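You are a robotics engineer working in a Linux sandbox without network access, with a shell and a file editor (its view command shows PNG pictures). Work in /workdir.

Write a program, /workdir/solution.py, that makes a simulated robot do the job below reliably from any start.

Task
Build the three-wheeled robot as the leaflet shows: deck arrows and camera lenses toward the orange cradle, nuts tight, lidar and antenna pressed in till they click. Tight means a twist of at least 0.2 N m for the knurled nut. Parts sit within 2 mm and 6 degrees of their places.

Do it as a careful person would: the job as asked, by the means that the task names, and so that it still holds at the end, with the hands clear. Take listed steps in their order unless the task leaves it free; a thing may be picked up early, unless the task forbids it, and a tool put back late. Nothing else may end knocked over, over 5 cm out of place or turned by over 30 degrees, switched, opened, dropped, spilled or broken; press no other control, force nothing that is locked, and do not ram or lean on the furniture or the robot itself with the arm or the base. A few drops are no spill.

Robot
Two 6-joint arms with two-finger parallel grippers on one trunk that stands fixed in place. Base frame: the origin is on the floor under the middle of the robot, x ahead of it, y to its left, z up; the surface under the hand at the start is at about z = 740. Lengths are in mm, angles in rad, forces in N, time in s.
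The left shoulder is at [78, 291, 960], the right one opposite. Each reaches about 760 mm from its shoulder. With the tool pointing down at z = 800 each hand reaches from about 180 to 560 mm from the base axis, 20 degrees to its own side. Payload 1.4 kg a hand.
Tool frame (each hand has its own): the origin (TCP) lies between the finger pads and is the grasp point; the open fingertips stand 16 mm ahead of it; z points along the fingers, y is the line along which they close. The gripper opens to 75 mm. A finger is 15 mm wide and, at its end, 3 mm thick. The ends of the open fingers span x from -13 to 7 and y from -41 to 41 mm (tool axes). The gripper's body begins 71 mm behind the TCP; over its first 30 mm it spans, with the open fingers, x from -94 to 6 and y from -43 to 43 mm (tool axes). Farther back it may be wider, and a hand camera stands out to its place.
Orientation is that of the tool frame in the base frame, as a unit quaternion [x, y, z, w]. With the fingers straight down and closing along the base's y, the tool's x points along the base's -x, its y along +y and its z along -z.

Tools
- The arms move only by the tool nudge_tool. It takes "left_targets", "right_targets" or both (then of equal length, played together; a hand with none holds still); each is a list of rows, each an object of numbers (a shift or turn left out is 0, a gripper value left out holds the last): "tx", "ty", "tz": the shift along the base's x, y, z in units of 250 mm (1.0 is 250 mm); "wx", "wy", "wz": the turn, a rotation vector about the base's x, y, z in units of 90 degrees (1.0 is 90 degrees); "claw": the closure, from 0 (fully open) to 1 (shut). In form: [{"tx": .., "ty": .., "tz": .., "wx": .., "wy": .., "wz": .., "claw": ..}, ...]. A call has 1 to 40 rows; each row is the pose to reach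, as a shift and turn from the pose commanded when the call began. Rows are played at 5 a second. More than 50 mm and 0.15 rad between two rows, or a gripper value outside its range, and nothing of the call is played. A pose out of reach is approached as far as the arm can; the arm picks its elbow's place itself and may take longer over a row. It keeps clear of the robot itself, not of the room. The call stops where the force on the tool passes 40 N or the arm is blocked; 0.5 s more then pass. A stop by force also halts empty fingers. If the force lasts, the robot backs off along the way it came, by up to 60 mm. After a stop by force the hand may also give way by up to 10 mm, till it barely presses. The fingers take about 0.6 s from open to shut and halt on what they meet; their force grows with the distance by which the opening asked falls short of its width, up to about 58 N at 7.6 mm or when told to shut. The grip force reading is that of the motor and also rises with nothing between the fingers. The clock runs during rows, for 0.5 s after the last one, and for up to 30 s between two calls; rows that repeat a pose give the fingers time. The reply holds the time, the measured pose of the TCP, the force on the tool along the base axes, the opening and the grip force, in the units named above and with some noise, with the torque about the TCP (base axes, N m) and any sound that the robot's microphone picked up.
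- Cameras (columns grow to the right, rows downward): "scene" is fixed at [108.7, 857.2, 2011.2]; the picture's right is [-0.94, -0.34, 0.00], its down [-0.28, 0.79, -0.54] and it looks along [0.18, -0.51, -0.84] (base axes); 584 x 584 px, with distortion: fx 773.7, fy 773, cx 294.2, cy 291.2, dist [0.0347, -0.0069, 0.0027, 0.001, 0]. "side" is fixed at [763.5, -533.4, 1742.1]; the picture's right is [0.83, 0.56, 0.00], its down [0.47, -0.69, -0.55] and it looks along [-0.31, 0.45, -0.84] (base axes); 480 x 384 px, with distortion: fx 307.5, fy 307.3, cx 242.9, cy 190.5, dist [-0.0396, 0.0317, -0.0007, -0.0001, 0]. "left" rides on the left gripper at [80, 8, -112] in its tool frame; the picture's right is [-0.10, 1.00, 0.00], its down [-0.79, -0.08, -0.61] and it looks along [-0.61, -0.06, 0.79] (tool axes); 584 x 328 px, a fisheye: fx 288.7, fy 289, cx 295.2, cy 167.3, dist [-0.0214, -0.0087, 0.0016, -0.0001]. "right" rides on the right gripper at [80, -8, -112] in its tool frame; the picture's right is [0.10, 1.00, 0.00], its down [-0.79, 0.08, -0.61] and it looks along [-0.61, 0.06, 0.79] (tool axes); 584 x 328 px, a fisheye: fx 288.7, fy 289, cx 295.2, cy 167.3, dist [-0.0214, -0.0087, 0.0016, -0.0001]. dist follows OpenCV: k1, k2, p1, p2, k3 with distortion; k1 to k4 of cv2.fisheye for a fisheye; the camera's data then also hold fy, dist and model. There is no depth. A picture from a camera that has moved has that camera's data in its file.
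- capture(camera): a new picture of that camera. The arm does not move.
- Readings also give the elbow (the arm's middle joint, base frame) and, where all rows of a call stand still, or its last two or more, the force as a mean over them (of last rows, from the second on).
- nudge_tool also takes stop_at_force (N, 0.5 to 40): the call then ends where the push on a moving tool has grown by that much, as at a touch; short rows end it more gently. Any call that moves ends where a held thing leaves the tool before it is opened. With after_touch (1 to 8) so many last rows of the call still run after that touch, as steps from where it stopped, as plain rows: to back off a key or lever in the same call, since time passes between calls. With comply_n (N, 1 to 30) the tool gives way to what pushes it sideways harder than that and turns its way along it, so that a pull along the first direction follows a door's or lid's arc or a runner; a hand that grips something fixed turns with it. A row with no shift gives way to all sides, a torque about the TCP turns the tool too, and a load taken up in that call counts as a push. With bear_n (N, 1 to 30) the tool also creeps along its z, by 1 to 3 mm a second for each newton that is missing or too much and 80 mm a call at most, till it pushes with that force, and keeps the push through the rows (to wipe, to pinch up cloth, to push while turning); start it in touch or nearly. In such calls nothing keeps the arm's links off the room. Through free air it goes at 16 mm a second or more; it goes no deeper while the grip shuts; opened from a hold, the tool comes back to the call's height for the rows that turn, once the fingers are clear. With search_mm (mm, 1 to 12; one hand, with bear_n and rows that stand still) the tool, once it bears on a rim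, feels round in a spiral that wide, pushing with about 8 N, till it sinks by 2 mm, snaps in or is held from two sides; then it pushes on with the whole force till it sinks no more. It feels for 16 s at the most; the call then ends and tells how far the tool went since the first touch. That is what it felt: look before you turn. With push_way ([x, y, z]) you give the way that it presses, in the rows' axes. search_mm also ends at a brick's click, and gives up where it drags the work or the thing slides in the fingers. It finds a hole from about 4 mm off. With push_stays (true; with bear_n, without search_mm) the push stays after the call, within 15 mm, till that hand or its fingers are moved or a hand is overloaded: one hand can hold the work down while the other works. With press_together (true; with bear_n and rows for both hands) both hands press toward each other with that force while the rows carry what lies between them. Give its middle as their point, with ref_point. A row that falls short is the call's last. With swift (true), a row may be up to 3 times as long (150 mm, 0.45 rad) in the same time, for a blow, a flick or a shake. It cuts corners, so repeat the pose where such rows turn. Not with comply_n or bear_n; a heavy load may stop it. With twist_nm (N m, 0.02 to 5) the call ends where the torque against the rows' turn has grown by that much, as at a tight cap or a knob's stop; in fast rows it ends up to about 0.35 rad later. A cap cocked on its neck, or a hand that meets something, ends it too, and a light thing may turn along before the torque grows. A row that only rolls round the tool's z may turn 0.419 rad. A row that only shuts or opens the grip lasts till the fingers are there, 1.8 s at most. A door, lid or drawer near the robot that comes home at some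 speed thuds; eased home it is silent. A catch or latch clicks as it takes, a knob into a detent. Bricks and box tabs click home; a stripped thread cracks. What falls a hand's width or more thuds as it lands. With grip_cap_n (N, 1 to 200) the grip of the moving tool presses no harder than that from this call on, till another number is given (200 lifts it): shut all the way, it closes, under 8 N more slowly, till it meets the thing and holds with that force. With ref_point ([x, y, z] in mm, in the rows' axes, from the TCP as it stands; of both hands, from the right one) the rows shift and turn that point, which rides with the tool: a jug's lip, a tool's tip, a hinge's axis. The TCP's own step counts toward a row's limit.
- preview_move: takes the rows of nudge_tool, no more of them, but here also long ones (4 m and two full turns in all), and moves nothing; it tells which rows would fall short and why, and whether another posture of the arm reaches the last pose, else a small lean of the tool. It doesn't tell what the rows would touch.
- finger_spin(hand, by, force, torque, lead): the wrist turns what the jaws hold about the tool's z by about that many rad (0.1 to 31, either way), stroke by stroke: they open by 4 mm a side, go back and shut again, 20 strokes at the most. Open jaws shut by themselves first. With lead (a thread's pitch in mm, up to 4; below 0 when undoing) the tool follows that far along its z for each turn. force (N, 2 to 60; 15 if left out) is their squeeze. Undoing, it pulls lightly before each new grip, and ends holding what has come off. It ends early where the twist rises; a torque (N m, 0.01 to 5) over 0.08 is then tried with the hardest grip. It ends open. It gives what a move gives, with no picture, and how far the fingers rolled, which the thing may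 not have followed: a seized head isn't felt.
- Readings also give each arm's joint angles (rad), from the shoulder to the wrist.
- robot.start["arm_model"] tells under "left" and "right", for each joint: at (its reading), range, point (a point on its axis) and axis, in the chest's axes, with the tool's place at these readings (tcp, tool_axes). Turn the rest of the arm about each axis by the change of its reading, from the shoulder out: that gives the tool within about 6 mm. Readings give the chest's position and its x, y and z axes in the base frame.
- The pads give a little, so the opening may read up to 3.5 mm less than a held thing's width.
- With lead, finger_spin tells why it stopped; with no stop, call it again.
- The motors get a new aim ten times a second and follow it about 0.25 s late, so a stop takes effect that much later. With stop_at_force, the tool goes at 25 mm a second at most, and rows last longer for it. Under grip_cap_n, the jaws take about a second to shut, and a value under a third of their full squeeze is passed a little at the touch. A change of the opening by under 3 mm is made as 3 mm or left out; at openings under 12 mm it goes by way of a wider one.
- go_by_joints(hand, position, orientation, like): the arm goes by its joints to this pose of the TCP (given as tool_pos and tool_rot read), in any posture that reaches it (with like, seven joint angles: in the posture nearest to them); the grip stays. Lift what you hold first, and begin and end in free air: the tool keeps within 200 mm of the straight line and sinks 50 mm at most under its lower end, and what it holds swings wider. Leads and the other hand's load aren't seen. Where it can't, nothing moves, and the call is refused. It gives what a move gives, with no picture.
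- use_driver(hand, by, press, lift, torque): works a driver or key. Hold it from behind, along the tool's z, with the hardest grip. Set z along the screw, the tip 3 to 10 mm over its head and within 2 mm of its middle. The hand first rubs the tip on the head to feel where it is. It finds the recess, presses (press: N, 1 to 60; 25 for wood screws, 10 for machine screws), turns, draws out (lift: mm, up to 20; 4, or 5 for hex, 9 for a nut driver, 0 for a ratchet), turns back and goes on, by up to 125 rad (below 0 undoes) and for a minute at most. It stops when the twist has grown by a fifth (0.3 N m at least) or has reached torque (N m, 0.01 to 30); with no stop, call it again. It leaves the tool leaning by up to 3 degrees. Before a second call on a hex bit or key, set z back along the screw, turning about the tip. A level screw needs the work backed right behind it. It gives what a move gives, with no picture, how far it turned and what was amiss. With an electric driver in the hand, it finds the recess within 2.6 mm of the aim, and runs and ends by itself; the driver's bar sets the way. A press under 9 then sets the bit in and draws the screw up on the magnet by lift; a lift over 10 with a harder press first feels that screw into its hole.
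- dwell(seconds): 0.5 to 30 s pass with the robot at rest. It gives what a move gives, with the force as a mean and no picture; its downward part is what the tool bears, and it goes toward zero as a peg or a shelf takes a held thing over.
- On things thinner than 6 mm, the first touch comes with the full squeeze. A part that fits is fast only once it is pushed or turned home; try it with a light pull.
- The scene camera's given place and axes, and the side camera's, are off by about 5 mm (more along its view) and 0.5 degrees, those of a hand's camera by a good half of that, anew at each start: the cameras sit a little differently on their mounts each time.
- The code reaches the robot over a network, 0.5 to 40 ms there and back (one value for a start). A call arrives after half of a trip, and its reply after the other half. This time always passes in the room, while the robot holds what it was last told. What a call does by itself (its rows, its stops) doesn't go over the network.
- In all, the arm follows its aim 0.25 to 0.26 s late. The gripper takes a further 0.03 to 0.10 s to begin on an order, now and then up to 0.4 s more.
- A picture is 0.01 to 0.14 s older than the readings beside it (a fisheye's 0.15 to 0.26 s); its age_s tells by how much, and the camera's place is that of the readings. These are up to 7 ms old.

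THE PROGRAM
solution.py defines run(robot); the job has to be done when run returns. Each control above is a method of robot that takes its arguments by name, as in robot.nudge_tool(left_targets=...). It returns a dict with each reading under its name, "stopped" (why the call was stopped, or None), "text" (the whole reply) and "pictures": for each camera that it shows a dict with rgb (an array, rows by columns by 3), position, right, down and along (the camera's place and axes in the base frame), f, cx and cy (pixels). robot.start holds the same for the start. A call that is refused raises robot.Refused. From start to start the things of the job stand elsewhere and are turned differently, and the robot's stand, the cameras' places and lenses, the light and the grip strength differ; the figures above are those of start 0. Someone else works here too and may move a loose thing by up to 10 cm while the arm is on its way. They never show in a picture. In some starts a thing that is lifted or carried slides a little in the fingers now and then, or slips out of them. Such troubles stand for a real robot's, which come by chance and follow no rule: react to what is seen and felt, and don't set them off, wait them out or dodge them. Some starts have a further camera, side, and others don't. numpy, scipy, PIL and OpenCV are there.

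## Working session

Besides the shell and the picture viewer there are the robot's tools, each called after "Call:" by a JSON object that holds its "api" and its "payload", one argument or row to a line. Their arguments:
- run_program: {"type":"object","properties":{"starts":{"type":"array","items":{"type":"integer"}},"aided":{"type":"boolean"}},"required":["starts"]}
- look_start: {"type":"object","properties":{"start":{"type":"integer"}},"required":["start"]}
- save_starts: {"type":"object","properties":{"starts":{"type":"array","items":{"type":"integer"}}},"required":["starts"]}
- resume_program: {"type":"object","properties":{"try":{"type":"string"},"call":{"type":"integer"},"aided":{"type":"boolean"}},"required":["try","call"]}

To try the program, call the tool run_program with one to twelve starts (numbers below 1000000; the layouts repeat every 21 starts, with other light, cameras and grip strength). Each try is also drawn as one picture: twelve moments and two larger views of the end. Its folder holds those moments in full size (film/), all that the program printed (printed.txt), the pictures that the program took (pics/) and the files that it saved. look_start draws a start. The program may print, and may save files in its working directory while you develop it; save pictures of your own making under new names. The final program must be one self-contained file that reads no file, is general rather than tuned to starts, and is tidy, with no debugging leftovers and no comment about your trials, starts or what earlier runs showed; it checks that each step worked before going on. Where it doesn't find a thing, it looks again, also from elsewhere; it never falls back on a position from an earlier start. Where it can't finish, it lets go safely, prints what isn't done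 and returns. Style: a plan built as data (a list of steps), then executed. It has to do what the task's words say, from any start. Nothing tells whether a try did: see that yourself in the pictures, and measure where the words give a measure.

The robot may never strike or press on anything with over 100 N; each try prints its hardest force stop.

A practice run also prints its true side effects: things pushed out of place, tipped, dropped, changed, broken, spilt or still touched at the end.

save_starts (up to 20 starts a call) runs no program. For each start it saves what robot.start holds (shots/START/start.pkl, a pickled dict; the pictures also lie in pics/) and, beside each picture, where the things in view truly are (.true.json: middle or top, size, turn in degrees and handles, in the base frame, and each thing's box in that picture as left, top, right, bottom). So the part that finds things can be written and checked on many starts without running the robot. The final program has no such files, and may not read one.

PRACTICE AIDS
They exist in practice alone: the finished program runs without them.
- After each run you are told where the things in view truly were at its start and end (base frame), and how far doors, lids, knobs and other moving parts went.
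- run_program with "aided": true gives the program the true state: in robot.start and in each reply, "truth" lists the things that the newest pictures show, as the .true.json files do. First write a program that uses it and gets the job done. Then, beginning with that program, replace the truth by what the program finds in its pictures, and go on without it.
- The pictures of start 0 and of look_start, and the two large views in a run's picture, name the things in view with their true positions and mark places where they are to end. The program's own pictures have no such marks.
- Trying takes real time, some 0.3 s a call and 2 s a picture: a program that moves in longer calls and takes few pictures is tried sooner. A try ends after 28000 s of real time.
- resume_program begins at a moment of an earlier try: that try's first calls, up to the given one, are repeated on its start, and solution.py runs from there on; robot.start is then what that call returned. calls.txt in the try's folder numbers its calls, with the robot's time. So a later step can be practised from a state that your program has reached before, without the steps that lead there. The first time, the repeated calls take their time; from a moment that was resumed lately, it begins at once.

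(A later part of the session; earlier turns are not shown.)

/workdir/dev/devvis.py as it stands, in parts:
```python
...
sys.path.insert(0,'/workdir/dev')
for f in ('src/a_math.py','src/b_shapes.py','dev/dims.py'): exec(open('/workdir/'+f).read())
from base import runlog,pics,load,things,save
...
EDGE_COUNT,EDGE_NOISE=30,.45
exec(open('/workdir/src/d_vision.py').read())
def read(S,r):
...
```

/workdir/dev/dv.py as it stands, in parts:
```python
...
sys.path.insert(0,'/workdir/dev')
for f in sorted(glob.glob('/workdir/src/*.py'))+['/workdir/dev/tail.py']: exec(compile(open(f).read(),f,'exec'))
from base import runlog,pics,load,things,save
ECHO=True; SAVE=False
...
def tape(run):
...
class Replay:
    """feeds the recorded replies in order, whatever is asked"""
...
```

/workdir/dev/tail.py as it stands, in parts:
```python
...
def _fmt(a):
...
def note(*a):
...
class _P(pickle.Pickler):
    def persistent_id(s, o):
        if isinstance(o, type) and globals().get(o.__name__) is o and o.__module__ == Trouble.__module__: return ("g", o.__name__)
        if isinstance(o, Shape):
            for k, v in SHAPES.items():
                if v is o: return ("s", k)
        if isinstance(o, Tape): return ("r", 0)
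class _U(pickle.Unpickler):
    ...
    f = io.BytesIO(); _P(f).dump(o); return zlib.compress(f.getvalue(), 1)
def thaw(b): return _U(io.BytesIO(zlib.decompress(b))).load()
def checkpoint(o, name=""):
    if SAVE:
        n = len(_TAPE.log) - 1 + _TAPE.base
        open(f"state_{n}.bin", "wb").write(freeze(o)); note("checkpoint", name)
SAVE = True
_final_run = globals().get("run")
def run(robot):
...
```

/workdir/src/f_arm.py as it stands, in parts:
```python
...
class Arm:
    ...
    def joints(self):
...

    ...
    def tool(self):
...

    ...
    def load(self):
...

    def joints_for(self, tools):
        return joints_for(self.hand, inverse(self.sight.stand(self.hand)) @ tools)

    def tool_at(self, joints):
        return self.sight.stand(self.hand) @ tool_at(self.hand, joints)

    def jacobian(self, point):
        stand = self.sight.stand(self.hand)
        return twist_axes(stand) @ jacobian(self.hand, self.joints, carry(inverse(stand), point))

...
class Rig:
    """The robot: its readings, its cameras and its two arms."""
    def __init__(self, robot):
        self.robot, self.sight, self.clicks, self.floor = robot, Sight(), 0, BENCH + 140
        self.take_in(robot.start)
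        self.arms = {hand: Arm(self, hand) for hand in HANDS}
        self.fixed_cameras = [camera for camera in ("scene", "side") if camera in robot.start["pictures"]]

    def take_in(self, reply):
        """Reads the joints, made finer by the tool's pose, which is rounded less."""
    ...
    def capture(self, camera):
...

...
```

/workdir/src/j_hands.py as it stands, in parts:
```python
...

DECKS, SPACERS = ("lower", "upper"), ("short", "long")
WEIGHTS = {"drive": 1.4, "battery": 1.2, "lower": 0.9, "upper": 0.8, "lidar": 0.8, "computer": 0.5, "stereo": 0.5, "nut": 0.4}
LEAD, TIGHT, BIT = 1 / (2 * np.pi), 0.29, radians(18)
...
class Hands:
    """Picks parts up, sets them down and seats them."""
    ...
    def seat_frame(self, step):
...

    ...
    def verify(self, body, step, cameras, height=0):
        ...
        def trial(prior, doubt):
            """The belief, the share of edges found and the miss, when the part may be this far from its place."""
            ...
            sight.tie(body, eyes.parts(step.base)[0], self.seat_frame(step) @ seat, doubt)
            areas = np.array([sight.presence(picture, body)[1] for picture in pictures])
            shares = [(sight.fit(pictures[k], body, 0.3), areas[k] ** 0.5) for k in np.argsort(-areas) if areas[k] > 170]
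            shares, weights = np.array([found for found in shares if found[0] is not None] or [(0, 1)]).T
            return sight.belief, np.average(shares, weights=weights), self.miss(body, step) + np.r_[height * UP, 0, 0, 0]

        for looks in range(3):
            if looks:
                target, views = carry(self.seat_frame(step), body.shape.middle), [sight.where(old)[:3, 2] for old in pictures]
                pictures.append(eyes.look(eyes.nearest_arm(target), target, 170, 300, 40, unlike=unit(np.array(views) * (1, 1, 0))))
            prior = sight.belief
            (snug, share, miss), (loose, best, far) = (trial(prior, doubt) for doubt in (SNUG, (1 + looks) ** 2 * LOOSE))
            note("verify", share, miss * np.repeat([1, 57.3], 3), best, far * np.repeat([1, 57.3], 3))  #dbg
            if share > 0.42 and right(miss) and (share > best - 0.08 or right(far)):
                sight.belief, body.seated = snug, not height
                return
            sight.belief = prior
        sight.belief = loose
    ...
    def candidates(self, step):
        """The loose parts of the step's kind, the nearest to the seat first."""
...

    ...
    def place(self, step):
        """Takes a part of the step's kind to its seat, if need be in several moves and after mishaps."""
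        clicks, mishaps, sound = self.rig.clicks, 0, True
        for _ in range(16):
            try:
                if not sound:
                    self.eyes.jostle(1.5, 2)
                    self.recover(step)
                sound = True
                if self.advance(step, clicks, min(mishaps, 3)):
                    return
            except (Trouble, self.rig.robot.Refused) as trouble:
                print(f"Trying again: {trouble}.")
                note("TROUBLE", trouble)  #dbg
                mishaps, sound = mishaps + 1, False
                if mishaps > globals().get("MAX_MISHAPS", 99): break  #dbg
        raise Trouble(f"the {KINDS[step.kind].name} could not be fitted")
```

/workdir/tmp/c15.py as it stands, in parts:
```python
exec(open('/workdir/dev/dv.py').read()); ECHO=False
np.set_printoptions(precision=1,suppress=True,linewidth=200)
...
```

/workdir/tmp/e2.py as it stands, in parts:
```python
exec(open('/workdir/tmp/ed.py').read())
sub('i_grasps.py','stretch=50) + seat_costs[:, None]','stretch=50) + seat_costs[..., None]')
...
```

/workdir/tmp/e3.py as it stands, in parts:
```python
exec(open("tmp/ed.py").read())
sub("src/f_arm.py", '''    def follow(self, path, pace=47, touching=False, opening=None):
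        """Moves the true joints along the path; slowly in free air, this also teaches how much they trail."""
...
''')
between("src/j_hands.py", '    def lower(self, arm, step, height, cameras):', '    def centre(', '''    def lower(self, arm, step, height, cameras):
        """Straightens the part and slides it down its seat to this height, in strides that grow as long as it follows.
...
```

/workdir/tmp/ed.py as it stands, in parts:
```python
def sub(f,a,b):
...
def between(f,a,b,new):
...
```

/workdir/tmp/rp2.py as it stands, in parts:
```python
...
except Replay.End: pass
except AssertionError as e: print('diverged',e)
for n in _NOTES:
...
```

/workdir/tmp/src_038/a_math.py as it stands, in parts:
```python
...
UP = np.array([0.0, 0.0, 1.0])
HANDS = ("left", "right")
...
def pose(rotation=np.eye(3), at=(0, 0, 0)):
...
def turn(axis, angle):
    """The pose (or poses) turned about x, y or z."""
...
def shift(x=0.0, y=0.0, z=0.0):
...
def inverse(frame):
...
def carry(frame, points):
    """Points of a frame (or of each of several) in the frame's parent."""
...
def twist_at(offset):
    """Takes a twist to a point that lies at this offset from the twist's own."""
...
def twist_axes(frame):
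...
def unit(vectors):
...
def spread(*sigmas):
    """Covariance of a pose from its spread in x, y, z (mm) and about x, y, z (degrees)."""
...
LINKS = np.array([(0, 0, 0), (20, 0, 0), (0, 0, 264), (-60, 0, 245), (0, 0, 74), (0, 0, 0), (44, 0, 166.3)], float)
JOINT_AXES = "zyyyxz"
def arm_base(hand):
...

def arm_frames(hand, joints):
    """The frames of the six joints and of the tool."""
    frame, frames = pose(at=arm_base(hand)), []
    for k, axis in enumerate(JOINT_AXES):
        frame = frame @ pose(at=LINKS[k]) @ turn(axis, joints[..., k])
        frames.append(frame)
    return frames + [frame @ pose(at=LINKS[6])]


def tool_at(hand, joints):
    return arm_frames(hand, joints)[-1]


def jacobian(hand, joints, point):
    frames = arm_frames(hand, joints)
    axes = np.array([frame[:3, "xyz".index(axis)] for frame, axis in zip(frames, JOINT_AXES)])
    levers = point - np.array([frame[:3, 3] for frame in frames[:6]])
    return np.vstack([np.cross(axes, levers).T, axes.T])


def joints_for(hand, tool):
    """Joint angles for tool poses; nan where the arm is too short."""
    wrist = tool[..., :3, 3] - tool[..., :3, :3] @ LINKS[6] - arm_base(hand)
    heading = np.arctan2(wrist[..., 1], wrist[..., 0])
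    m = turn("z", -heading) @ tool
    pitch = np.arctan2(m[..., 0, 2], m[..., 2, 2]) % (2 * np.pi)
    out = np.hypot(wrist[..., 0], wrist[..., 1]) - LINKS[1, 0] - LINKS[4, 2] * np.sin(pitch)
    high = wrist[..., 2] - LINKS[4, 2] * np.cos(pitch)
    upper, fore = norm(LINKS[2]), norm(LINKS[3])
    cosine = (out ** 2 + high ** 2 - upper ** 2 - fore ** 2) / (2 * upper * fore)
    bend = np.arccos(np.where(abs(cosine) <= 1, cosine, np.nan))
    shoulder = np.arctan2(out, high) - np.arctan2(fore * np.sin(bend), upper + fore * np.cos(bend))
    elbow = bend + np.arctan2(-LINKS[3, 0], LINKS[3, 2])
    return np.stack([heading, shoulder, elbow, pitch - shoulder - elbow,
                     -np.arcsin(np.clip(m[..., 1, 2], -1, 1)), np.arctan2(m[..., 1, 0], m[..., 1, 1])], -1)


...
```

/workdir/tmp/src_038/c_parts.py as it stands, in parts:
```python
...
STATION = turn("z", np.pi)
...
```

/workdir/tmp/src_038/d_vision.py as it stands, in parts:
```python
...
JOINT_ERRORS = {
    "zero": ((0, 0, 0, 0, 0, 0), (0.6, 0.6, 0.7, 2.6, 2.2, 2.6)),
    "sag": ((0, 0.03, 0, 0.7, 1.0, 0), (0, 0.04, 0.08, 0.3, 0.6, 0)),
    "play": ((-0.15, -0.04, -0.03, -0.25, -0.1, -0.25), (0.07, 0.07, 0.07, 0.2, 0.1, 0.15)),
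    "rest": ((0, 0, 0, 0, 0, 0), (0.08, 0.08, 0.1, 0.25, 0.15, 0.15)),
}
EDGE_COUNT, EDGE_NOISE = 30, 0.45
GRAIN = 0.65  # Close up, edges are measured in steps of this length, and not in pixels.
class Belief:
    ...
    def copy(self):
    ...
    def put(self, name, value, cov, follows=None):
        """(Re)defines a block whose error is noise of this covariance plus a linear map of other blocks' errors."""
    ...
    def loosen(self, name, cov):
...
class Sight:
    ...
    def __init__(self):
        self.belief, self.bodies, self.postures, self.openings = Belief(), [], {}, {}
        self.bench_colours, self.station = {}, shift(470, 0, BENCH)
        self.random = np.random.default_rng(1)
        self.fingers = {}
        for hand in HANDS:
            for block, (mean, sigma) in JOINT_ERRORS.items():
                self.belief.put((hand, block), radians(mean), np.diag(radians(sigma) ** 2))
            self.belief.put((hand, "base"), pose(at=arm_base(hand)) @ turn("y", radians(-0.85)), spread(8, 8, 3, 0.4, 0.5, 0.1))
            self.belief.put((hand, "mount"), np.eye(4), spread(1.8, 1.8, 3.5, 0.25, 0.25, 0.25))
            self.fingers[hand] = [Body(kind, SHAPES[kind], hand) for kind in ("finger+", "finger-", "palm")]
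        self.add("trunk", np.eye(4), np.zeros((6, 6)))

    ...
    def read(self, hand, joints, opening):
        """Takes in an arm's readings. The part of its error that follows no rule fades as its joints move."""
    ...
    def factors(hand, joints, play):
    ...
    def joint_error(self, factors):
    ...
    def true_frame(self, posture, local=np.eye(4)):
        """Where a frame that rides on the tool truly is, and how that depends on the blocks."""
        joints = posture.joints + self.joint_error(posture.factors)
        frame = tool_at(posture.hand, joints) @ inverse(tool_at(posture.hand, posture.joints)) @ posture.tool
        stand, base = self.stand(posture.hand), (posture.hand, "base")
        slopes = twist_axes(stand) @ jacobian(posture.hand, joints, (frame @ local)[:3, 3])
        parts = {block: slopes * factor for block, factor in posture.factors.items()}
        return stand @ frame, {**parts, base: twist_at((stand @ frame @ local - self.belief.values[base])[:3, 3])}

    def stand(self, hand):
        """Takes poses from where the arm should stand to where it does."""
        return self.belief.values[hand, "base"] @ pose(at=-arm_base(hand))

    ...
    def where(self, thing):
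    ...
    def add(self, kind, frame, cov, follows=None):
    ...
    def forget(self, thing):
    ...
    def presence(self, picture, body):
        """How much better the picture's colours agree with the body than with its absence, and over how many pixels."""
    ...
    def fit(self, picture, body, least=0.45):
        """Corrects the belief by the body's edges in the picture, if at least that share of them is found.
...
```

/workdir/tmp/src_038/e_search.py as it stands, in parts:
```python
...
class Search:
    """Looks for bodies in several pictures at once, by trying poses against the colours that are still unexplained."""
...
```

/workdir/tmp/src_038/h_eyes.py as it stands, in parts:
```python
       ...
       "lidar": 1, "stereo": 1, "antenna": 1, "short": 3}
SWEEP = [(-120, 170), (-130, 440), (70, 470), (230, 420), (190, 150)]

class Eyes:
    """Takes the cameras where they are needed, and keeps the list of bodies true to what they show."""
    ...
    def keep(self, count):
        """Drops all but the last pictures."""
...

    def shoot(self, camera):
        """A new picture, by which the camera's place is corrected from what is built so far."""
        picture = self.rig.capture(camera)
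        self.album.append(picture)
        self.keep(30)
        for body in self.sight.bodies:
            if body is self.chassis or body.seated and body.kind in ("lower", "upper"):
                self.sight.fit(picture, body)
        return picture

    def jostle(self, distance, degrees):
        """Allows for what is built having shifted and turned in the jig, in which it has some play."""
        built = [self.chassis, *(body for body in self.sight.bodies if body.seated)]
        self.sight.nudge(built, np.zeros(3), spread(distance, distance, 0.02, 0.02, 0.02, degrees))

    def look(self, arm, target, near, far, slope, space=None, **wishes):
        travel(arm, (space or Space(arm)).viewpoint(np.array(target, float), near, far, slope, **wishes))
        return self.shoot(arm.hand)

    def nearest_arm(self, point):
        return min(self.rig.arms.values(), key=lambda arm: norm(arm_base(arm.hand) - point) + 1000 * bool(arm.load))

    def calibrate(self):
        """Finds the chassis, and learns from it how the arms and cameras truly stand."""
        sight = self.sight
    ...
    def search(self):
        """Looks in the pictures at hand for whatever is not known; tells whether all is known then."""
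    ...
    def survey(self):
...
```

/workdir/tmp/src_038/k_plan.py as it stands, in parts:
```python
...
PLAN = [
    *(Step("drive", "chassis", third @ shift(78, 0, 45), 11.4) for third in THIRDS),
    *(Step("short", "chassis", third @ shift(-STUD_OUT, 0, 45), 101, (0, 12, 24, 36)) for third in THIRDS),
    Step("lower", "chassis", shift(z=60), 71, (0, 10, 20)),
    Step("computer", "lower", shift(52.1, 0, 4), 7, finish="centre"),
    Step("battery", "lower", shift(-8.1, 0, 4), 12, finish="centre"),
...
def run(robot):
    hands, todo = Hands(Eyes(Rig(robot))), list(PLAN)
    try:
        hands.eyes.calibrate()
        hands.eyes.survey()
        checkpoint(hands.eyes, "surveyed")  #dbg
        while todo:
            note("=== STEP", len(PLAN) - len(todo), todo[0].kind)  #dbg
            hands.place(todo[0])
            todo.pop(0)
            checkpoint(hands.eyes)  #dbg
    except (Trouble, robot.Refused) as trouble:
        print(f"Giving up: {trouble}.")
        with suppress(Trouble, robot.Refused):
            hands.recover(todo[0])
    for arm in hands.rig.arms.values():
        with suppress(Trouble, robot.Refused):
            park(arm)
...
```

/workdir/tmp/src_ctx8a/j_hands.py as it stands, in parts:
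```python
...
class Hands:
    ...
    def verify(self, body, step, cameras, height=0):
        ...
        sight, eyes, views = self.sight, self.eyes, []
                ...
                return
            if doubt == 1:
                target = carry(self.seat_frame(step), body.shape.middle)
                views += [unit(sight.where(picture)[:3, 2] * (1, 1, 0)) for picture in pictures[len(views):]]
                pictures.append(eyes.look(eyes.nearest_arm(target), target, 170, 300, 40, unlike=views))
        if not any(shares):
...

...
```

```bash
cd /workdir && cat > tmp/e6.py <<'E'
exec(open('/workdir/tmp/ed.py').read())
sub('a_math.py','''def arm_frames(hand, joints):
    """The frames of the six joints and of the tool."""
    frame, frames = pose(at=arm_base(hand)), []
    for k, axis in enumerate(JOINT_AXES):
        frame = frame @ pose(at=LINKS[k]) @ turn(axis, joints[..., k])''','''def arm_frames(hand, joints, longer=0):
    """The frames of the six joints and of the tool, with an upper arm that is this much longer than drawn."""
    frame, frames = pose(at=arm_base(hand)), []
    for k, axis in enumerate(JOINT_AXES):
        frame = frame @ pose(at=LINKS[k] + UP * longer * (k == 2)) @ turn(axis, joints[..., k])''')
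sub('a_math.py','''def tool_at(hand, joints):
    return arm_frames(hand, joints)[-1]''','''def tool_at(hand, joints, longer=0):
    return arm_frames(hand, joints, longer)[-1]''')
sub('a_math.py','''def jacobian(hand, joints, point):
    frames = arm_frames(hand, joints)''','''def jacobian(hand, joints, point, longer=0):
    frames = arm_frames(hand, joints, longer)''')
sub('a_math.py','def joints_for(hand, tool):','def joints_for(hand, tool, longer=0):')
sub('a_math.py','upper, fore = norm(LINKS[2]), norm(LINKS[3])','upper, fore = norm(LINKS[2]) + longer, norm(LINKS[3])')
sub('d_vision.py','''    "zero": ((0, 0, 0, 0, 0, 0), (0.6, 0.6, 0.7, 2.6, 2.2, 2.6)),''','''    "zero": ((0, 0, 0, 0, 0, 0), (0.6, 0.7, 0.8, 3.3, 2.2, 2.6)),''')
sub('d_vision.py','''EDGE_COUNT, EDGE_NOISE''','''# How far an arm's base may be from its place, and its upper arm from its length.
BUILD_ERRORS = {"base": spread(11, 9, 3.5, 0.4, 0.5, 0.1), "length": spread(2.5, 0, 0, 0, 0, 0)}
EDGE_COUNT, EDGE_NOISE''')
sub('d_vision.py','''            self.belief.put((hand, "base"), pose(at=arm_base(hand)) @ turn("y", radians(-0.85)), spread(8, 8, 3, 0.4, 0.5, 0.1))
''','''            self.belief.put((hand, "base"), pose(at=arm_base(hand)) @ turn("y", radians(-0.85)), BUILD_ERRORS["base"])
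            self.belief.put((hand, "length"), np.zeros(6), BUILD_ERRORS["length"])
''')
between('d_vision.py','''        joints = posture.joints + self.joint_error(posture.factors)
        frame = tool_at(posture.hand''','''    def stand(self, hand):''','''        hand, joints, longer = posture.hand, posture.joints + self.joint_error(posture.factors), self.longer(posture.hand)
        frame, stand = tool_at(hand, joints, longer) @ inverse(tool_at(hand, posture.joints)) @ posture.tool, self.stand(hand)
        slopes = twist_axes(stand) @ jacobian(hand, joints, (frame @ local)[:3, 3], longer)
        parts = {block: slopes * factor for block, factor in posture.factors.items()}
        parts[hand, "base"] = twist_at((stand @ frame @ local - self.belief.values[hand, "base"])[:3, 3])
        parts[hand, "length"] = np.pad((turn("z", joints[0]) @ turn("y", joints[1]))[:3, 2:3], ((0, 3), (0, 5)))
        return stand @ frame, parts

    def doubt(self, hand, share):
        """Takes back this share of what has been learnt about the arm."""
        for block, cov in {**BUILD_ERRORS, "zero": np.diag(radians(JOINT_ERRORS["zero"][1]) ** 2)}.items():
            self.belief.loosen((hand, block), share * cov)

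    def longer(self, hand):
        return self.belief.values[hand, "length"][0]

''')
sub('f_arm.py','inverse(self.sight.stand(self.hand)) @ tools)','inverse(self.sight.stand(self.hand)) @ tools, self.sight.longer(self.hand))')
sub('f_arm.py','self.sight.stand(self.hand) @ tool_at(self.hand, joints)','self.sight.stand(self.hand) @ tool_at(self.hand, joints, self.sight.longer(self.hand))')
sub('f_arm.py','carry(inverse(stand), point))','carry(inverse(stand), point), self.sight.longer(self.hand))')
between('h_eyes.py','    def shoot(self','    def jostle(','''    def shoot(self, camera):
        """A new picture, by which the camera's place is corrected from what is built so far.

        If that fits badly, arm and work may stand further from their places than was thought.
        """
        sight, picture = self.sight, self.rig.capture(camera)
        self.album.append(picture)
        self.keep(30)
        built = [body for body in sight.bodies if body is self.chassis or body.seated and body.kind in DECKS]
        prior, trials, areas = sight.belief, [], np.array([sight.presence(picture, body)[1] for body in built])
        for doubt in (0, 0.3, 0.8) if camera in HANDS and areas.sum() > 2500 else (0,):
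            sight.belief = prior.copy()
            if doubt:
                sight.doubt(camera, doubt ** 2)
                self.jostle(4 * doubt, 4 * doubt)
            shares = [max(sight.fit(picture, body) or 0, 0.35) for body in built]
            trials.append((shares @ areas / (areas.sum() + 1) - 0.1 * doubt ** 0.25, sight.belief))
            if doubt: note("  doubt", camera, doubt, shares, areas, [trial[0] for trial in trials])  #dbg
            if trials[-1][0] > 0.52:
                break
        sight.belief = max(trials, key=lambda trial: trial[0])[1]
        return picture

''')
sub('h_eyes.py','''SWEEP = [''','''DECKS, SPACERS = ("lower", "upper"), ("short", "long")
SWEEP = [''')
sub('j_hands.py','''DECKS, SPACERS = ("lower", "upper"), ("short", "long")
''','')
sub('j_hands.py','''                target, views = carry(self.seat_frame(step), body.shape.middle), [sight.where(old)[:3, 2] for old in pictures]
                pictures.append(eyes.look(eyes.nearest_arm(target), target, 170, 300, 40, unlike=unit(np.array(views) * (1, 1, 0))))''','''                target = carry(self.seat_frame(step), body.shape.middle)
                views = [unit(sight.where(old)[:3, 2] * (1, 1, 0)) for old in pictures]
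                pictures.append(eyes.look(eyes.nearest_arm(target), target, 170, 300, 40, unlike=views))''')
sub('j_hands.py','''            except (Trouble, self.rig.robot.Refused) as trouble:
                print(f"Trying again: {trouble}.")
                note("TROUBLE", trouble)  #dbg''','''            except self.rig.troubles as trouble:
                print(f"Trying again: {trouble}.")
                note("TROUBLE", trouble, "" if isinstance(trouble, Trouble) else traceback.format_exc())  #dbg''')
sub('f_arm.py','''        self.take_in(robot.start)
''','''        self.troubles = Trouble, robot.Refused, ValueError, LookupError
        self.take_in(robot.start)
''')
sub('k_plan.py','except (Trouble, robot.Refused) as trouble:','except hands.rig.troubles as trouble:')
sub('k_plan.py','''        print(f"Giving up: {trouble}.")
        with suppress(Trouble, robot.Refused):''','''        print(f"Giving up: {trouble}.")
        note(traceback.format_exc())  #dbg
        with suppress(*hands.rig.troubles):''')
sub('k_plan.py','''        with suppress(Trouble, robot.Refused):
            park''','''        with suppress(*hands.rig.troubles):
            park''')
sub('/workdir/dev/tail.py','''def thaw(b): return _U(io.BytesIO(zlib.decompress(b))).load()''','''def thaw(b):
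    o = _U(io.BytesIO(zlib.decompress(b))).load()
    if isinstance(o, Eyes):
        for h in HANDS:
            if "BUILD_ERRORS" in globals() and (h, "length") not in o.sight.belief.values: o.sight.belief.put((h, "length"), np.zeros(6), BUILD_ERRORS["length"])
        o.rig.troubles = (Trouble, ValueError, LookupError) + ((_TAPE.Refused,) if _TAPE else ())
    return o''')
sub('/workdir/dev/tail.py','''        if isinstance(o, Tape): return ("r", 0)''','''        if isinstance(o, Tape) or _TAPE and o is _TAPE.Refused: return ("r", 0)''')
E
python tmp/e6.py && sed -n 1,60p src/a_math.py && grep -n '"lower", "upper"' src/*.py
```

```text
"""Builds the three-wheeled robot of the leaflet with two soft arms.

Every part has a model of convex solids. Fitting these models to the edges in the pictures tells where
the parts are and, in the same filter, how far the arms truly are from their readings. A planner picks
hand and grasp so that both the pick and the seat can be reached, by way of the bench where need be.
PLAN lists the leaflet's steps; each is checked by eye and by feel before the next one begins.
Lengths are in mm, angles in rad unless a name or a call says degrees.
"""
import itertools
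from contextlib import suppress
from dataclasses import dataclass

import cv2
import numpy as np
from numpy import radians
from numpy.lib.stride_tricks import sliding_window_view
from numpy.linalg import norm
from scipy.spatial import ConvexHull
from scipy.spatial.distance import cdist
from scipy.spatial.transform import Rotation

BENCH = 740.0
UP = np.array([0.0, 0.0, 1.0])
HANDS = ("left", "right")


# ---------------------------------------------------------------- poses

def pose(rotation=np.eye(3), at=(0, 0, 0)):
    rotation, at = np.asarray(rotation, float), np.asarray(at, float)
    out = np.zeros(np.broadcast_shapes(rotation.shape[:-2], at.shape[:-1]) + (4, 4))
    out[..., :3, :3], out[..., :3, 3], out[..., 3, 3] = rotation, at, 1
    return out


def turn(axis, angle):
    """The pose (or poses) turned about x, y or z."""
    angle = np.asarray(angle, float)
    i, j = {"x": (1, 2), "y": (2, 0), "z": (0, 1)}[axis]
    out = np.tile(np.eye(4), angle.shape + (1, 1))
    out[..., i, i] = out[..., j, j] = np.cos(angle)
    out[..., j, i], out[..., i, j] = np.sin(angle), -np.sin(angle)
    return out


def shift(x=0.0, y=0.0, z=0.0):
    return pose(at=np.stack(np.broadcast_arrays(x, y, z), -1))


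def inverse(frame):
    back = np.swapaxes(frame[..., :3, :3], -1, -2)
    return pose(back, -(back @ frame[..., :3, 3:])[..., 0])


def carry(frame, points):
    """Points of a frame (or of each of several) in the frame's parent."""
    return np.asarray(points, float) @ np.swapaxes(frame[..., :3, :3], -1, -2) + (
        frame[..., None, :3, 3] if frame.ndim > 2 else frame[:3, 3])


src/h_eyes.py:5:DECKS, SPACERS = ("lower", "upper"), ("short", "long")
src/i_grasps.py:102:        if body.kind in ("lower", "upper"):
src/i_grasps.py:109:        room[:80] *= 2 if body.kind in ("lower", "upper") else 1
```

```bash
cd /workdir && python - <<'E'
exec(open('/workdir/tmp/ed.py').read())
sub('h_eyes.py','or 0, 0.35) for body in built]','or 0, 0.44) for body in built]')
sub('h_eyes.py','trials[-1][0] > 0.52','trials[-1][0] > 0.53')
sub('i_grasps.py','if body.kind in ("lower", "upper"):','if body.kind in DECKS:')
sub('i_grasps.py','2 if body.kind in ("lower", "upper") else 1','2 if body.kind in DECKS else 1')
E
cat > tmp/rp5.py <<'E'
import sys,re
exec(open('/workdir/dev/dv.py').read()); ECHO=False
L=tape('037')[:61]+tape('038')[1:]
R=Replay(L); H=Hands(Eyes(Rig(R))); S=H.sight
_note=note
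def note(*a): _NOTES.append(f'[{R.i}] '+' '.join(_fmt(b) for b in a))
try:
    H.eyes.calibrate(); H.eyes.survey(); print('surveyed at',R.i)
    for k in range(4): H.place(PLAN[k])
except Replay.End: pass
except AssertionError as e: print('diverged',e)
for n in _NOTES:
    if re.search('fit left (chassis|station)|doubt|verify|STEP|TROUBLE',n): print(re.sub(' +',' ',n)[:170])
for h in HANDS: print(h,np.degrees(S.belief.values[h,'zero']),S.belief.values[h,'base'][:3,3],S.longer(h))
E
time OMP_NUM_THREADS=1 python tmp/rp5.py
```

```text
diverged (10, 'nudge_tool', ['left_targets'], 'nudge_tool', ['right_targets'])
[6] fit left station 0.07 275 (-2.82 3012.37) moved [-148.4 92.09 -70.74 5.22 12.73 -13.85] sd [46.79 44.61 18.25 2.83 3.21 8.4 ]
left [ 0.   -0.   -0.    0.02  0.    0.  ] [ 60. 300. 960.] -0.0007527931478986185
right [-0. -0. -0. -0.  0. -0.] [  60. -300.  960.] -4.7201514107757136e-05
real	0m5.641s
user	0m4.897s
sys	0m0.614s
```

```bash
cd /workdir && sed -i "s/if re.search('fit left (chassis|station)|doubt|verify|STEP|TROUBLE',n)/if re.search(os.environ.get('G','fit left (chassis|station)|doubt|verify|STEP|TROUBLE'),n)/" tmp/rp5.py && G=. OMP_NUM_THREADS=1 python tmp/rp5.py; head -12 runs/037*/notes.txt | cut -c1-200; cat src/e_search.py
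```

```text
diverged (10, 'nudge_tool', ['left_targets'], 'nudge_tool', ['right_targets'])
[6] fit left station 0.07 275 (-2.82 3012.37) moved [-148.4 92.09 -70.74 5.22 12.73 -13.85] sd [46.79 44.61 18.25 2.83 3.21 8.4 ]
left [ 0.   -0.   -0.    0.02  0.    0.  ] [ 60. 300. 960.] -0.0007527931478986185
right [-0. -0. -0. -0.  0. -0.] [  60. -300.  960.] -4.7201514107757136e-05
[6 10s]    fit left station 0.76 320 (2.22 7045.31) moved [-32.26  32.82 -33.43   2.91   4.9    1.32] sd [43.27 43.35 17.82  2.5   2.72  8.42]
[6 10s]    fit right station 0.66 320 (2.36 5054.58) moved [-14.4   -8.96   5.47  -1.44  -1.63   1.29] sd [28.53 28.94 21.5   2.48  2.7   3.54]
[9 13s]    fit left station 0.83 320 (3.74 16621.49) moved [ 2.16 -5.29  8.85  0.03  0.04 -0.21] sd [3.46 5.33 4.8  0.53 0.62 0.46]
[12 16s]    fit left station 0.80 320 (3.45 15098.58) moved [-3.05 -2.31  2.53 -0.34  0.14 -0.08] sd [3.98 2.86 1.64 0.41 0.57 0.29]
[15 19s]    fit left station 0.72 320 (2.00 15122.52) moved [ 1.88  2.3   0.    0.02 -0.24  0.25] sd [2.87 2.15 2.16 0.36 0.48 0.25]
[19 24s]    fit right station 0.79 320 (3.14 17456.18) moved [-7.88  8.8   2.31  0.29 -0.31 -0.26] sd [4.73 5.22 5.52 0.58 0.63 0.52]
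[22 27s]    fit right station 0.81 320 (3.33 13993.66) moved [ 2.25  2.97  1.12  0.18 -0.41  0.47] sd [3.62 2.99 2.06 0.43 0.5  0.3 ]
[25 30s]    fit right station 0.84 320 (3.63 15183.70) moved [-2.31 -0.77 -0.92 -0.2   0.33  0.15] sd [2.34 2.31 1.77 0.36 0.36 0.24]
[25 32s]    fit left leaflet 0.89 129 (2.84 29990.65) moved [-5.78 -6.76 -0.73  0.06  0.13  3.05] sd [10.42 11.43  0.72  0.15  0.17  4.03]
[25 32s]    fit left leaflet 0.60 128 (2.47 22787.29) moved [ 0.82  2.29  1.51 -0.19 -0.18 -0.97] sd [1.05 1.67 0.67 0.17 0.14 0.75]
[25 32s]    fit right leaflet 0.86 82 (3.10 18697.58) moved [ 0.49 -0.19  0.44 -0.08 -0.03  0.18] sd [0.67 0.8  0.63 0.13 0.13 0.22]
[25 32s]    fit right leaflet 0.77 91 (1.96 11425.21) moved [ 0.04  0.73 -0.68  0.29  0.03  0.01] sd [0.44 0.74 0.71 0.16 0.12 0.18]
# ---------------------------------------------------------------- finding bodies

class Canvas:
    """A picture, with how well the bodies known so far explain each of its pixels."""

    def __init__(self, sight, picture, skip=None):
        self.picture, self.shades, self.skip = picture, shades(picture.tones), skip
        self.grid = np.stack(np.meshgrid(*(np.arange(0.5, n, 2) for n in picture.size)), -1)
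        self.rays = picture.rays(self.grid)
        self.shown = picture.shows(self.grid)
        self.layers = np.dstack([self.shades, np.zeros(self.shades.shape[:2], np.float32)])
        self.depth = np.zeros(self.shown.shape, np.float32)
        self.bench = np.zeros(self.shown.shape, bool)
        self.paint(sight)

    def paint(self, sight, body=None):
        """Works out what to expect, all over or round one body."""
        self.camera = sight.where(self.picture)
        low, high = np.zeros(2, int), np.array(self.shown.shape[::-1])
        if body:
            pixels = self.picture.pixels(carry(inverse(self.camera) @ sight.where(body), body.shape.edge_points)) / 2
            low, high = np.maximum(low, pixels.min(0).astype(int) - 4), np.minimum(high, pixels.max(0).astype(int) + 5)
        if (high <= low).any():
            return
        part, full = np.s_[low[1]:high[1], low[0]:high[0]], np.s_[2 * low[1]:2 * high[1], 2 * low[0]:2 * high[0]]
        rays = self.rays.reshape(*self.shown.shape, 3)[part]
        depth, material, normal = sight.cast(self.picture, rays.reshape(-1, 3), self.skip)
        depth, material = depth.reshape(rays.shape[:2]), material.reshape(rays.shape[:2])
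        self.depth[part] = cv2.erode(depth.astype(np.float32), np.ones((3, 3))) * self.shown[part]
        self.bench[part] = ~np.isin(material, [MATERIAL[name] for name in ("unknown", "gripper", "paper")])
        seen = self.shades[full]
        expected = np.dstack([shades(lit(material, normal[:, 2].reshape(depth.shape))), material]).astype(np.float32)
        expected = np.pad(expected.repeat(2, 0).repeat(2, 1), ((2, 2), (2, 2), (0, 0)), "edge")
        beside = [expected[i:i + seen.shape[0], j:j + seen.shape[1]] for i, j in ((2, 2), (0, 0), (0, 4), (4, 0), (4, 4))]
        best = explained(seen, beside[0][..., :3], beside[0][..., 3].astype(int))
        for other in beside[1:]:
            differs = abs(other - beside[0]).max(2) > 0.1
            best[differs] = np.maximum(best[differs], explained(seen[differs], other[differs, :3], other[differs, 3].astype(int)))
        self.layers[full + (3,)] = best

    def clues(self, material):
        """Lines of sight, to what is known there, of the pixels that look like this material and are not explained; and weights."""
        layers = self.layers[:2 * self.shown.shape[0]:2, :2 * self.shown.shape[1]:2]
        best = np.max([likeness(layers[..., :3], shades(lit(material, np.array(upness))), material) for upness in (0.0, 1.0)], 0)
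        gain = np.clip(best - layers[..., 3] - 1, 0, 3) * (self.bench & (self.depth > 60))
        index = np.flatnonzero(gain)
        depth = self.depth.ravel()[index]
        return self.rays[index] @ self.camera[:3, :3].T * depth[:, None], gain.ravel()[index] * depth / self.picture.focal[0]

    def gains(self, shape, frames, count):
        """For each pose of the shape, the gain in log likelihood over the pixels that it would cover, and their number.

        The fewer points of its skin are used, the rougher the poses are taken to be, and the less a mismatch costs.
        """
        relative = (inverse(self.camera) @ frames).astype(np.float32)
        out = np.zeros((2, len(frames)))
        middles = relative[:, :3, :3] @ shape.middle + relative[:, :3, 3]
        reach = 1.3 * shape.radius * self.picture.focal[0] / norm(middles, axis=1)
        near = np.flatnonzero(self.picture.shows(self.picture.pixels(middles), -reach[:, None], False))
        if len(near):
            turned = np.swapaxes(relative[near, :3, :3], 1, 2)
            points = shape.skin[:count].astype(np.float32) @ turned + relative[near, None, :3, 3]
            depth, pixels = norm(points, axis=2), self.picture.pixels(points)
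            facing = -(shape.skin_normals[:count].astype(np.float32) @ turned * points).sum(2) / depth
            free = cv2.remap(self.depth, *np.moveaxis(pixels / 2 - 0.25, 2, 0).astype(np.float32), cv2.INTER_NEAREST)
            area = np.maximum(facing, 0) * (free > depth - 12) * (self.picture.focal[0] / np.maximum(depth, 250)) ** 2
            area *= shape.skin_areas(count)
            seen, material = sample(self.layers, pixels), shape.skin_materials[:count]
            expected = shades(lit(material, frames[near, 2, :3] @ shape.skin_normals[:count].T))
            gain = np.clip(likeness(seen[..., :3], expected, material) - seen[..., 3], -min(4, count / 40), 6)
            out[:, near] = (gain * area).sum(1), area.sum(1)
        return out

    def align(self, sight, body, cov):
        """The twist, of those that this covariance allows, that best lays the body on its colours."""
        frame, root, random = sight.where(body), np.linalg.cholesky(cov), sight.random

        def merit(crowd):
            gain, area = self.gains(body.shape, twisted(frame, crowd @ root.T), 250)
            return gain - 0.02 * np.median(area) * (crowd ** 2).sum(1)

        crowd = random.normal(size=(500, 6)) * random.uniform(0.5, 1.6, (500, 1))
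        crowd = crowd[np.argsort(-merit(crowd))[:60]]
        for _ in range(24):
            a, b, c = (random.permutation(crowd) for _ in range(3))
            crowd = np.vstack([crowd, a + random.uniform(0.2, 0.9, (60, 1)) * (b - c)])
            crowd = crowd[np.argsort(-merit(crowd))[:60]]
        return root @ crowd[0]


class Search:
    """Looks for bodies in several pictures at once, by trying poses against the colours that are still unexplained."""

    def __init__(self, sight, pictures, hints=None):
        self.sight, self.random, self.hints = sight, sight.random, hints or {}
        self.canvases = [Canvas(sight, picture) for picture in pictures]

    def merit(self, kind, frames, count):
        """Gain of each pose, in which a tilt or a place above the bench counts a little against it, and gain per pixel."""
        gain, area = sum(canvas.gains(SHAPES[kind], frames, count) for canvas in self.canvases)
        lift = self.lift(kind, frames)
        tilt = np.arccos(np.clip(frames[:, 2, :3] @ KINDS[kind].stances[:, 2, :3].T, -1, 1)).min(1)
        doubt = 0.02 * np.minimum(lift, 4) + 0.002 * lift + 0.05 * (tilt / KINDS[kind].tilts) ** 2
        inside = self.sight.on_bench(frames[:, :3, 3], -30)
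        return np.where(inside, gain - np.minimum(abs(gain), 10000) * doubt, -np.inf), gain / np.maximum(area, 1)

    @staticmethod
    def lift(kind, frames):
        return (frames[:, 2, :3] @ SHAPES[kind].corners.T).min(1) + frames[:, 2, 3] - BENCH

    def guesses(self, kind, material, count, stances):
        """Poses that put a point of this material on an unexplained pixel of its colour."""
        shape = SHAPES[kind]
        clues = [canvas.clues(material) for canvas in self.canvases]
        weights = np.concatenate([weight for _, weight in clues]).astype(float)
        if not len(weights):
            return np.zeros((0, 4, 4))
        pick = self.random.choice(len(weights), count, p=weights / weights.sum())
        ways = np.vstack([way for way, _ in clues])[pick]
        origins = np.repeat([canvas.camera[:3, 3] for canvas in self.canvases], [len(way) for way, _ in clues], 0)[pick]
        frames = turn("z", KINDS[kind].swing * self.random.uniform(-1, 1, count)) @ self.random.choice(stances, count)
        raised = self.random.exponential(8 if len(stances) < 4 else 30, count) * (self.random.random(count) < 0.3)
        beneath = np.clip((origins + ways)[:, 2] - BENCH, 0, STUD_TOP) * (self.random.random(count) < 0.5 * bool(self.hints))
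        frames[:, 2, 3] = KINDS[kind].raised * np.where(beneath > 12, beneath, raised) - self.lift(kind, frames)
        ways = unit(ways)
        choices = self.random.choice(np.flatnonzero(shape.skin_materials == material), (count, 4))
        facing = np.einsum("nij,nkj,ni->nk", frames[:, :3, :3], shape.skin_normals[choices], ways)
        points = np.einsum("nij,nj->ni", frames[:, :3, :3], shape.skin[choices[np.arange(count), facing.argmin(1)]])
        run = (frames[:, 2, 3] + points[:, 2] - origins[:, 2]) / np.minimum(ways[:, 2], -0.05)
        frames[:, :2, 3] = (origins + ways * run[:, None] - points)[:, :2]
        return frames

    def shaken(self, kind, frames, size, count):
        """So many poses near each of these, the first being the pose itself."""
        shape, known = SHAPES[kind], KINDS[kind]
        sigma = np.array([shape.radius, shape.radius, 25 * known.raised, 5 * known.tilts, 5 * known.tilts, 1.5]) * size
        twists = self.random.normal(size=(len(frames), count, 6)) * sigma * (self.random.random((len(frames), count, 6)) < 0.6)
        twists[:, 0] = 0
        twists, frames = twists.reshape(-1, 6), frames.repeat(count, 0)
        out = self.turned(kind, frames, spin(twists[:, 3:]))
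        out[:, :3, 3] += twists[:, :3]
        lift = self.lift(kind, out)
        out[:, 2, 3] -= np.where((lift < 0) | (self.random.random(len(out)) < 0.2) & twists.any(1), lift, 0)
        return out

    @staticmethod
    def turned(kind, frames, rotations):
        middle = SHAPES[kind].middle
        turned = rotations @ frames[..., :3, :3]
        return pose(turned, frames[..., :3, 3] + (frames[..., :3, :3] - turned) @ middle)

    def refined(self, kind, frames, rounds):
        for keep, size, count in rounds:
            tried = self.shaken(kind, frames[:keep], size, 28)
            merit = self.merit(kind, tried, count)[0].reshape(-1, 28)
            frames = tried.reshape(-1, 28, 4, 4)[np.arange(len(merit)), merit.argmax(1)][np.argsort(-merit.max(1))]
        return frames

    def distinct(self, kind, frames, apart, angle, count):
        """The first few of these poses that differ from all before them in place or, turns that don't matter aside, in angle."""
        chosen = frames[:1]
        for frame in frames[1:]:
            likeness = np.einsum("nij,kij->nk", chosen[:, :3, :3], (frame @ KINDS[kind].turns)[:, :3, :3]).max(1)
            near = norm(chosen[:, :3, 3] - frame[:3, 3], axis=1) < apart
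            if len(chosen) < count and not (near & (likeness > 1 + 2 * np.cos(angle))).any():
                chosen = np.concatenate([chosen, frame[None]])
        return chosen

    def candidates(self, kind, tumbled=False, barred=()):
        """The likeliest few poses of one more body of this kind, each with its gain in all and per pixel."""
        known, radius = KINDS[kind], SHAPES[kind].radius
        stances, areas = np.concatenate([known.stances, TUMBLES]) if tumbled else known.stances, SHAPES[kind].material_areas
        materials = np.flatnonzero((areas > 0.08 * areas.max()) & (np.arange(len(areas)) != MATERIAL["unknown"]))
        frames = np.concatenate([*(self.guesses(kind, material, 1400 // len(materials), stances) for material in materials),
                                 self.hints.get(kind, np.zeros((0, 4, 4)))])
        for place in barred:
            frames = frames[norm(frames[:, :3, 3] - place, axis=1) > 1.5 * radius]
        if not len(frames):
            return []
        frames = self.distinct(kind, frames[np.argsort(-self.merit(kind, frames, 48)[0])[:300]], radius, 0.9, 18)
        frames = self.refined(kind, frames, [(18, 0.25, 64), (14, 0.15, 96)])
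        frames = self.refined(kind, self.distinct(kind, frames, radius / 2, 0.4, 6), [(6, 0.1, 128), (6, 0.05, 200)])
        if len(known.turns) < len(ROUND):
            turns, first = turn("z", np.linspace(-1, 1, 90) * known.swing), frames[0, :3, :3]
            around = np.concatenate([self.turned(kind, frames[:1], axes @ turns[:, :3, :3] @ axes.T) for axes in (np.eye(3), first)])
            around = around[np.argsort(-self.merit(kind, around, 400)[0])]
            frames = np.concatenate([frames[:4], self.distinct(kind, around, radius, 0.4, 4)])
        frames = self.refined(kind, frames, [(8, 0.06, 300), (6, 0.04, 400)])
        frames = self.refined(kind, self.distinct(kind, frames, radius / 2, 0.4, 4), [(4, 0.025, 400), (4, 0.015, 400)])
        return [found for found in zip(frames, *self.merit(kind, frames, 700)) if found[1] > 40 and found[2] > 0.1]

    def fitted(self, kind, frame, most):
        """Adds a body and fits it to the pictures that show it best; gives it with the share of its edges that they show."""
        known, size = KINDS[kind], 2 + SHAPES[kind].radius / 40
        tilt = np.degrees(known.tilts)
        body = self.sight.add(kind, frame, spread(size, size, 0.1 + 3 * known.raised, tilt, tilt, 4))
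        areas = np.array([canvas.gains(body.shape, frame[None], 100)[1, 0] for canvas in self.canvases])
        shares = [self.sight.fit(self.canvases[k].picture, body, 0.33) for k in np.argsort(-areas)[:most] if areas[k] > 15]
        shares = [share for share in shares if share is not None]
        return body, sum(shares) / (len(shares) + 0.2)

    def find(self, kind):
        """Adds the body of this kind whose colours and edges are likeliest to the belief; None if there is no likely one."""
        sight, barred = self.sight, []
        for attempt in range(3):
            tried = []
            for frame, gain, per_pixel in self.candidates(kind, attempt == 1, barred if attempt == 2 else ()):
                before = sight.belief.copy()
                body, share = self.fitted(kind, frame, 4)
                tried.append((share + 0.1 * np.log(gain), share, sight.where(body)))
                note("  candidate", kind, frame[:3, 3], gain, per_pixel, share)  #dbg
                barred.append(frame[:3, 3])
                sight.forget(body)
                sight.belief = before
                if share > 0.66:
                    break
            _, share, frame = max(tried, key=lambda trial: trial[0], default=(0, 0, None))
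            if share > 0.36:
                body, _ = self.fitted(kind, frame, 8)
                for canvas in self.canvases:
                    canvas.paint(sight, body)
                return body
        return None
```

```bash
cd /workdir && python - <<'E'
exec(open('/workdir/tmp/ed.py').read())
between('h_eyes.py','''            found = [found for picture in pictures''','''            if self.chassis:
                break
        else:''','''            found = [(frame, order) for order in (pictures, pictures[::-1])
                     for frame, _, _ in Search(sight, order[:1]).candidates("station")[:1]]
            for frame, order in found * 4:
                before = sight.belief.copy()
                chassis = sight.add("station", shift(*frame[:3, 3]) @ STATION, spread(35, 35, 0.01, 0.01, 0.01, 8))
                if all(sight.fit(picture, chassis, 0.6) for picture in order):
                    self.chassis = chassis
                    break
                sight.forget(chassis)
                sight.belief = before
''')
E
cat > tmp/k1.py <<'E'
import sys,re
exec(open('/workdir/dev/dv.py').read()); ECHO=False
def note(*a): _NOTES.append(a)
for run in sys.argv[1].split(','):
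    L=tape(run); out=[]
    for seed in range(int(sys.argv[2])):
        _NOTES.clear(); R=Replay(L,0,7); E=Eyes(Rig(R)); E.sight.random=np.random.default_rng(seed)
        try: E.calibrate()
        except (Replay.End,AssertionError): pass
        out.append((E.chassis is not None,[round(n[3],2) for n in _NOTES if n[0].strip()=='fit']))
    print(run,out)
E
for r in runs/*; do [ -f $r/notes.txt ] && head -1 $r/notes.txt | grep -q "station" && echo -n "$r "; done; time OMP_NUM_THREADS=1 python tmp/k1.py 037,035,031,029,027 5
```

```text
runs/027_start11 runs/028_start16 runs/029_start16 runs/031_start13 runs/035_start95 runs/037_start115 037 [(True, [np.float64(0.59), np.float64(0.74), np.float64(0.75)]), (True, [np.float64(0.65), np.float64(0.78)]), (True, [np.float64(0.72), np.float64(0.76)]), (True, [np.float64(0.69), np.float64(0.76)]), (True, [np.float64(0.63), np.float64(0.63)])]
035 [(True, [np.float64(0.69), np.float64(0.73)]), (True, [np.float64(0.76), np.float64(0.69)]), (True, [np.float64(0.76), np.float64(0.73)]), (True, [np.float64(0.76), np.float64(0.75)]), (True, [np.float64(0.76), np.float64(0.7)])]
031 [(True, [np.float64(0.81), np.float64(0.72)]), (True, [np.float64(0.81), np.float64(0.73)]), (True, [np.float64(0.81), np.float64(0.72)]), (True, [np.float64(0.8), np.float64(0.74)]), (True, [np.float64(0.8), np.float64(0.67)])]
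029 [(True, [np.float64(0.07), np.float64(0.58), np.float64(0.77), np.float64(0.6), np.float64(0.63), np.float64(0.7)]), (True, [np.float64(0.77), np.float64(0.66)]), (True, [np.float64(0.74), np.float64(0.6), np.float64(0.08), np.float64(0.01), np.float64(0.07), np.float64(0.74), np.float64(0.58), np.float64(0.08), np.float64(0.77), np.float64(0.65)]), (True, [np.float64(0.04), np.float64(0.62), np.float64(0.77)]), (True, [np.float64(0.05), np.float64(0.1), np.float64(0.74), np.float64(0.67)])]
027 [(True, [np.float64(0.71), np.float64(0.72)]), (True, [np.float64(0.71), np.float64(0.72)]), (True, [np.float64(0.71), np.float64(0.63)]), (True, [np.float64(0.73), np.float64(0.69)]), (True, [np.float64(0.72), np.float64(0.73)])]
real	0m37.720s
user	0m35.791s
sys	0m1.974s
```

```bash
cd /workdir && python - <<'E'
exec(open('/workdir/tmp/ed.py').read())
sub('h_eyes.py','for frame, order in found * 4:','for least, (frame, order) in itertools.product((0.68, 0.68, 0.64, 0.64, 0.6, 0.57), found):')
sub('h_eyes.py','sight.fit(picture, chassis, 0.6) for picture in order','sight.fit(picture, chassis, least) for picture in order')
E
time OMP_NUM_THREADS=1 python tmp/rp5.py
```

```text
diverged (38, 'nudge_tool', ['left_targets'], 'nudge_tool', ['right_targets'])
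[6] fit left station 0.77 320 (2.17 7075.55) moved [-17.81 31.07 -33.2 3.02 4.81 0.1 ] sd [34.26 31.36 21.52 2.77 3.23 3.49]
[9] fit left station 0.84 320 (3.73 16654.38) moved [ 2.5 -5.96 8.21 -0.11 0.03 -0.27] sd [3.71 5.46 4.98 0.53 0.64 0.46]
[12] fit left station 0.81 320 (3.45 15102.49) moved [-3.02 -2.51 2.35 -0.37 0.12 -0.12] sd [4.06 2.88 1.65 0.41 0.57 0.29]
[15] fit left station 0.74 320 (2.16 15131.25) moved [ 2.12 2.71 -0.44 0.1 -0.23 0.23] sd [2.89 2.16 2.16 0.35 0.48 0.24]
[28] fit left chassis 0.72 95 (4.20 1619.71) moved [ 2.11 0.25 0.73 0.01 -0.23 0.04] sd [3.19 1.92 2.09 0.25 0.4 0.22]
left [ 0.11  0.25  0.09 -6.46  0.36  1.44] [ 55.54 291.46 960.9 ] -0.023257947236688392
right [-0.93  0.29 -0.05  0.52 -1.57  2.6 ] [  77.81 -306.92  957.94] -0.6269028666306694
real	0m12.231s
user	0m11.362s
sys	0m0.853s
```

```bash
cd /workdir && OMP_NUM_THREADS=1 python tmp/rp4.py 038 216 264 3 | sed 's/  */ /g' | cut -c1-200 | tail -32
```

```text
219 left chassis [530.8 81.4 740. ] zero [-0.09 -1.46 1.57 -8.04 0.07 1.16] rest [-0.02 0.03 0.05 0.24 0.01 -0.18] q [-17. 25. 133. -5. 42. 42.]
222 left chassis [530.9 81.4 740. ] zero [-0.09 -1.48 1.45 -7.99 0.07 1.17] rest [-0.08 0. -0. 0.04 0.27 -0.03] q [-17. 28. 132. -8. 43. 44.]
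Trying again: the fingers do not hold the short spacer as meant.Traceback (most recent call last):
  File "/workdir/tmp/rp4.py", line 16, in <module>
    try: H.place(PLAN[k])
         ~~~~~~~^^^^^^^^^
  File "/workdir/src/j_hands.py", line 560, in place
    self.recover(step)
    ~~~~~~~~~~~~^^^^^^
  File "/workdir/src/j_hands.py", line 551, in recover
    park(arm)
    ~~~~^^^^^
  File "/workdir/src/g_space.py", line 134, in park
    arm.follow(Space.beside(arm).route(PARKED[arm.hand]))
    ~~~~~~~~~~^^^^^^^^^^^^^^^^^^^^^^^^^^^^^^^^^^^^^^^^^^^
  File "/workdir/src/f_arm.py", line 161, in follow
    self.send(np.array(aims + aims[-1:]) + push, pace, opening)
    ~~~~~~~~~^^^^^^^^^^^^^^^^^^^^^^^^^^^^^^^^^^^^^^^^^^^^^^^^^^
  File "/workdir/src/f_arm.py", line 141, in send
    self.play(rows, {max(len(rows) - 2, 0) // 2: opening})
    ~~~~~~~~~^^^^^^^^^^^^^^^^^^^^^^^^^^^^^^^^^^^^^^^^^^^^^
  File "/workdir/src/f_arm.py", line 124, in play
    reply = self.rig.take_in(self.rig.robot.nudge_tool(**{self.hand + "_targets": targets}, **options))
                             ~~~~~~~~~~~~~~~~~~~~~~~~~^^^^^^^^^^^^^^^^^^^^^^^^^^^^^^^^^^^^^^^^^^^^^^^^
  File "<string>", line 23, in call
AssertionError: (169, 'dwell', ['seconds'], 'nudge_tool', ['left_targets'])
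```

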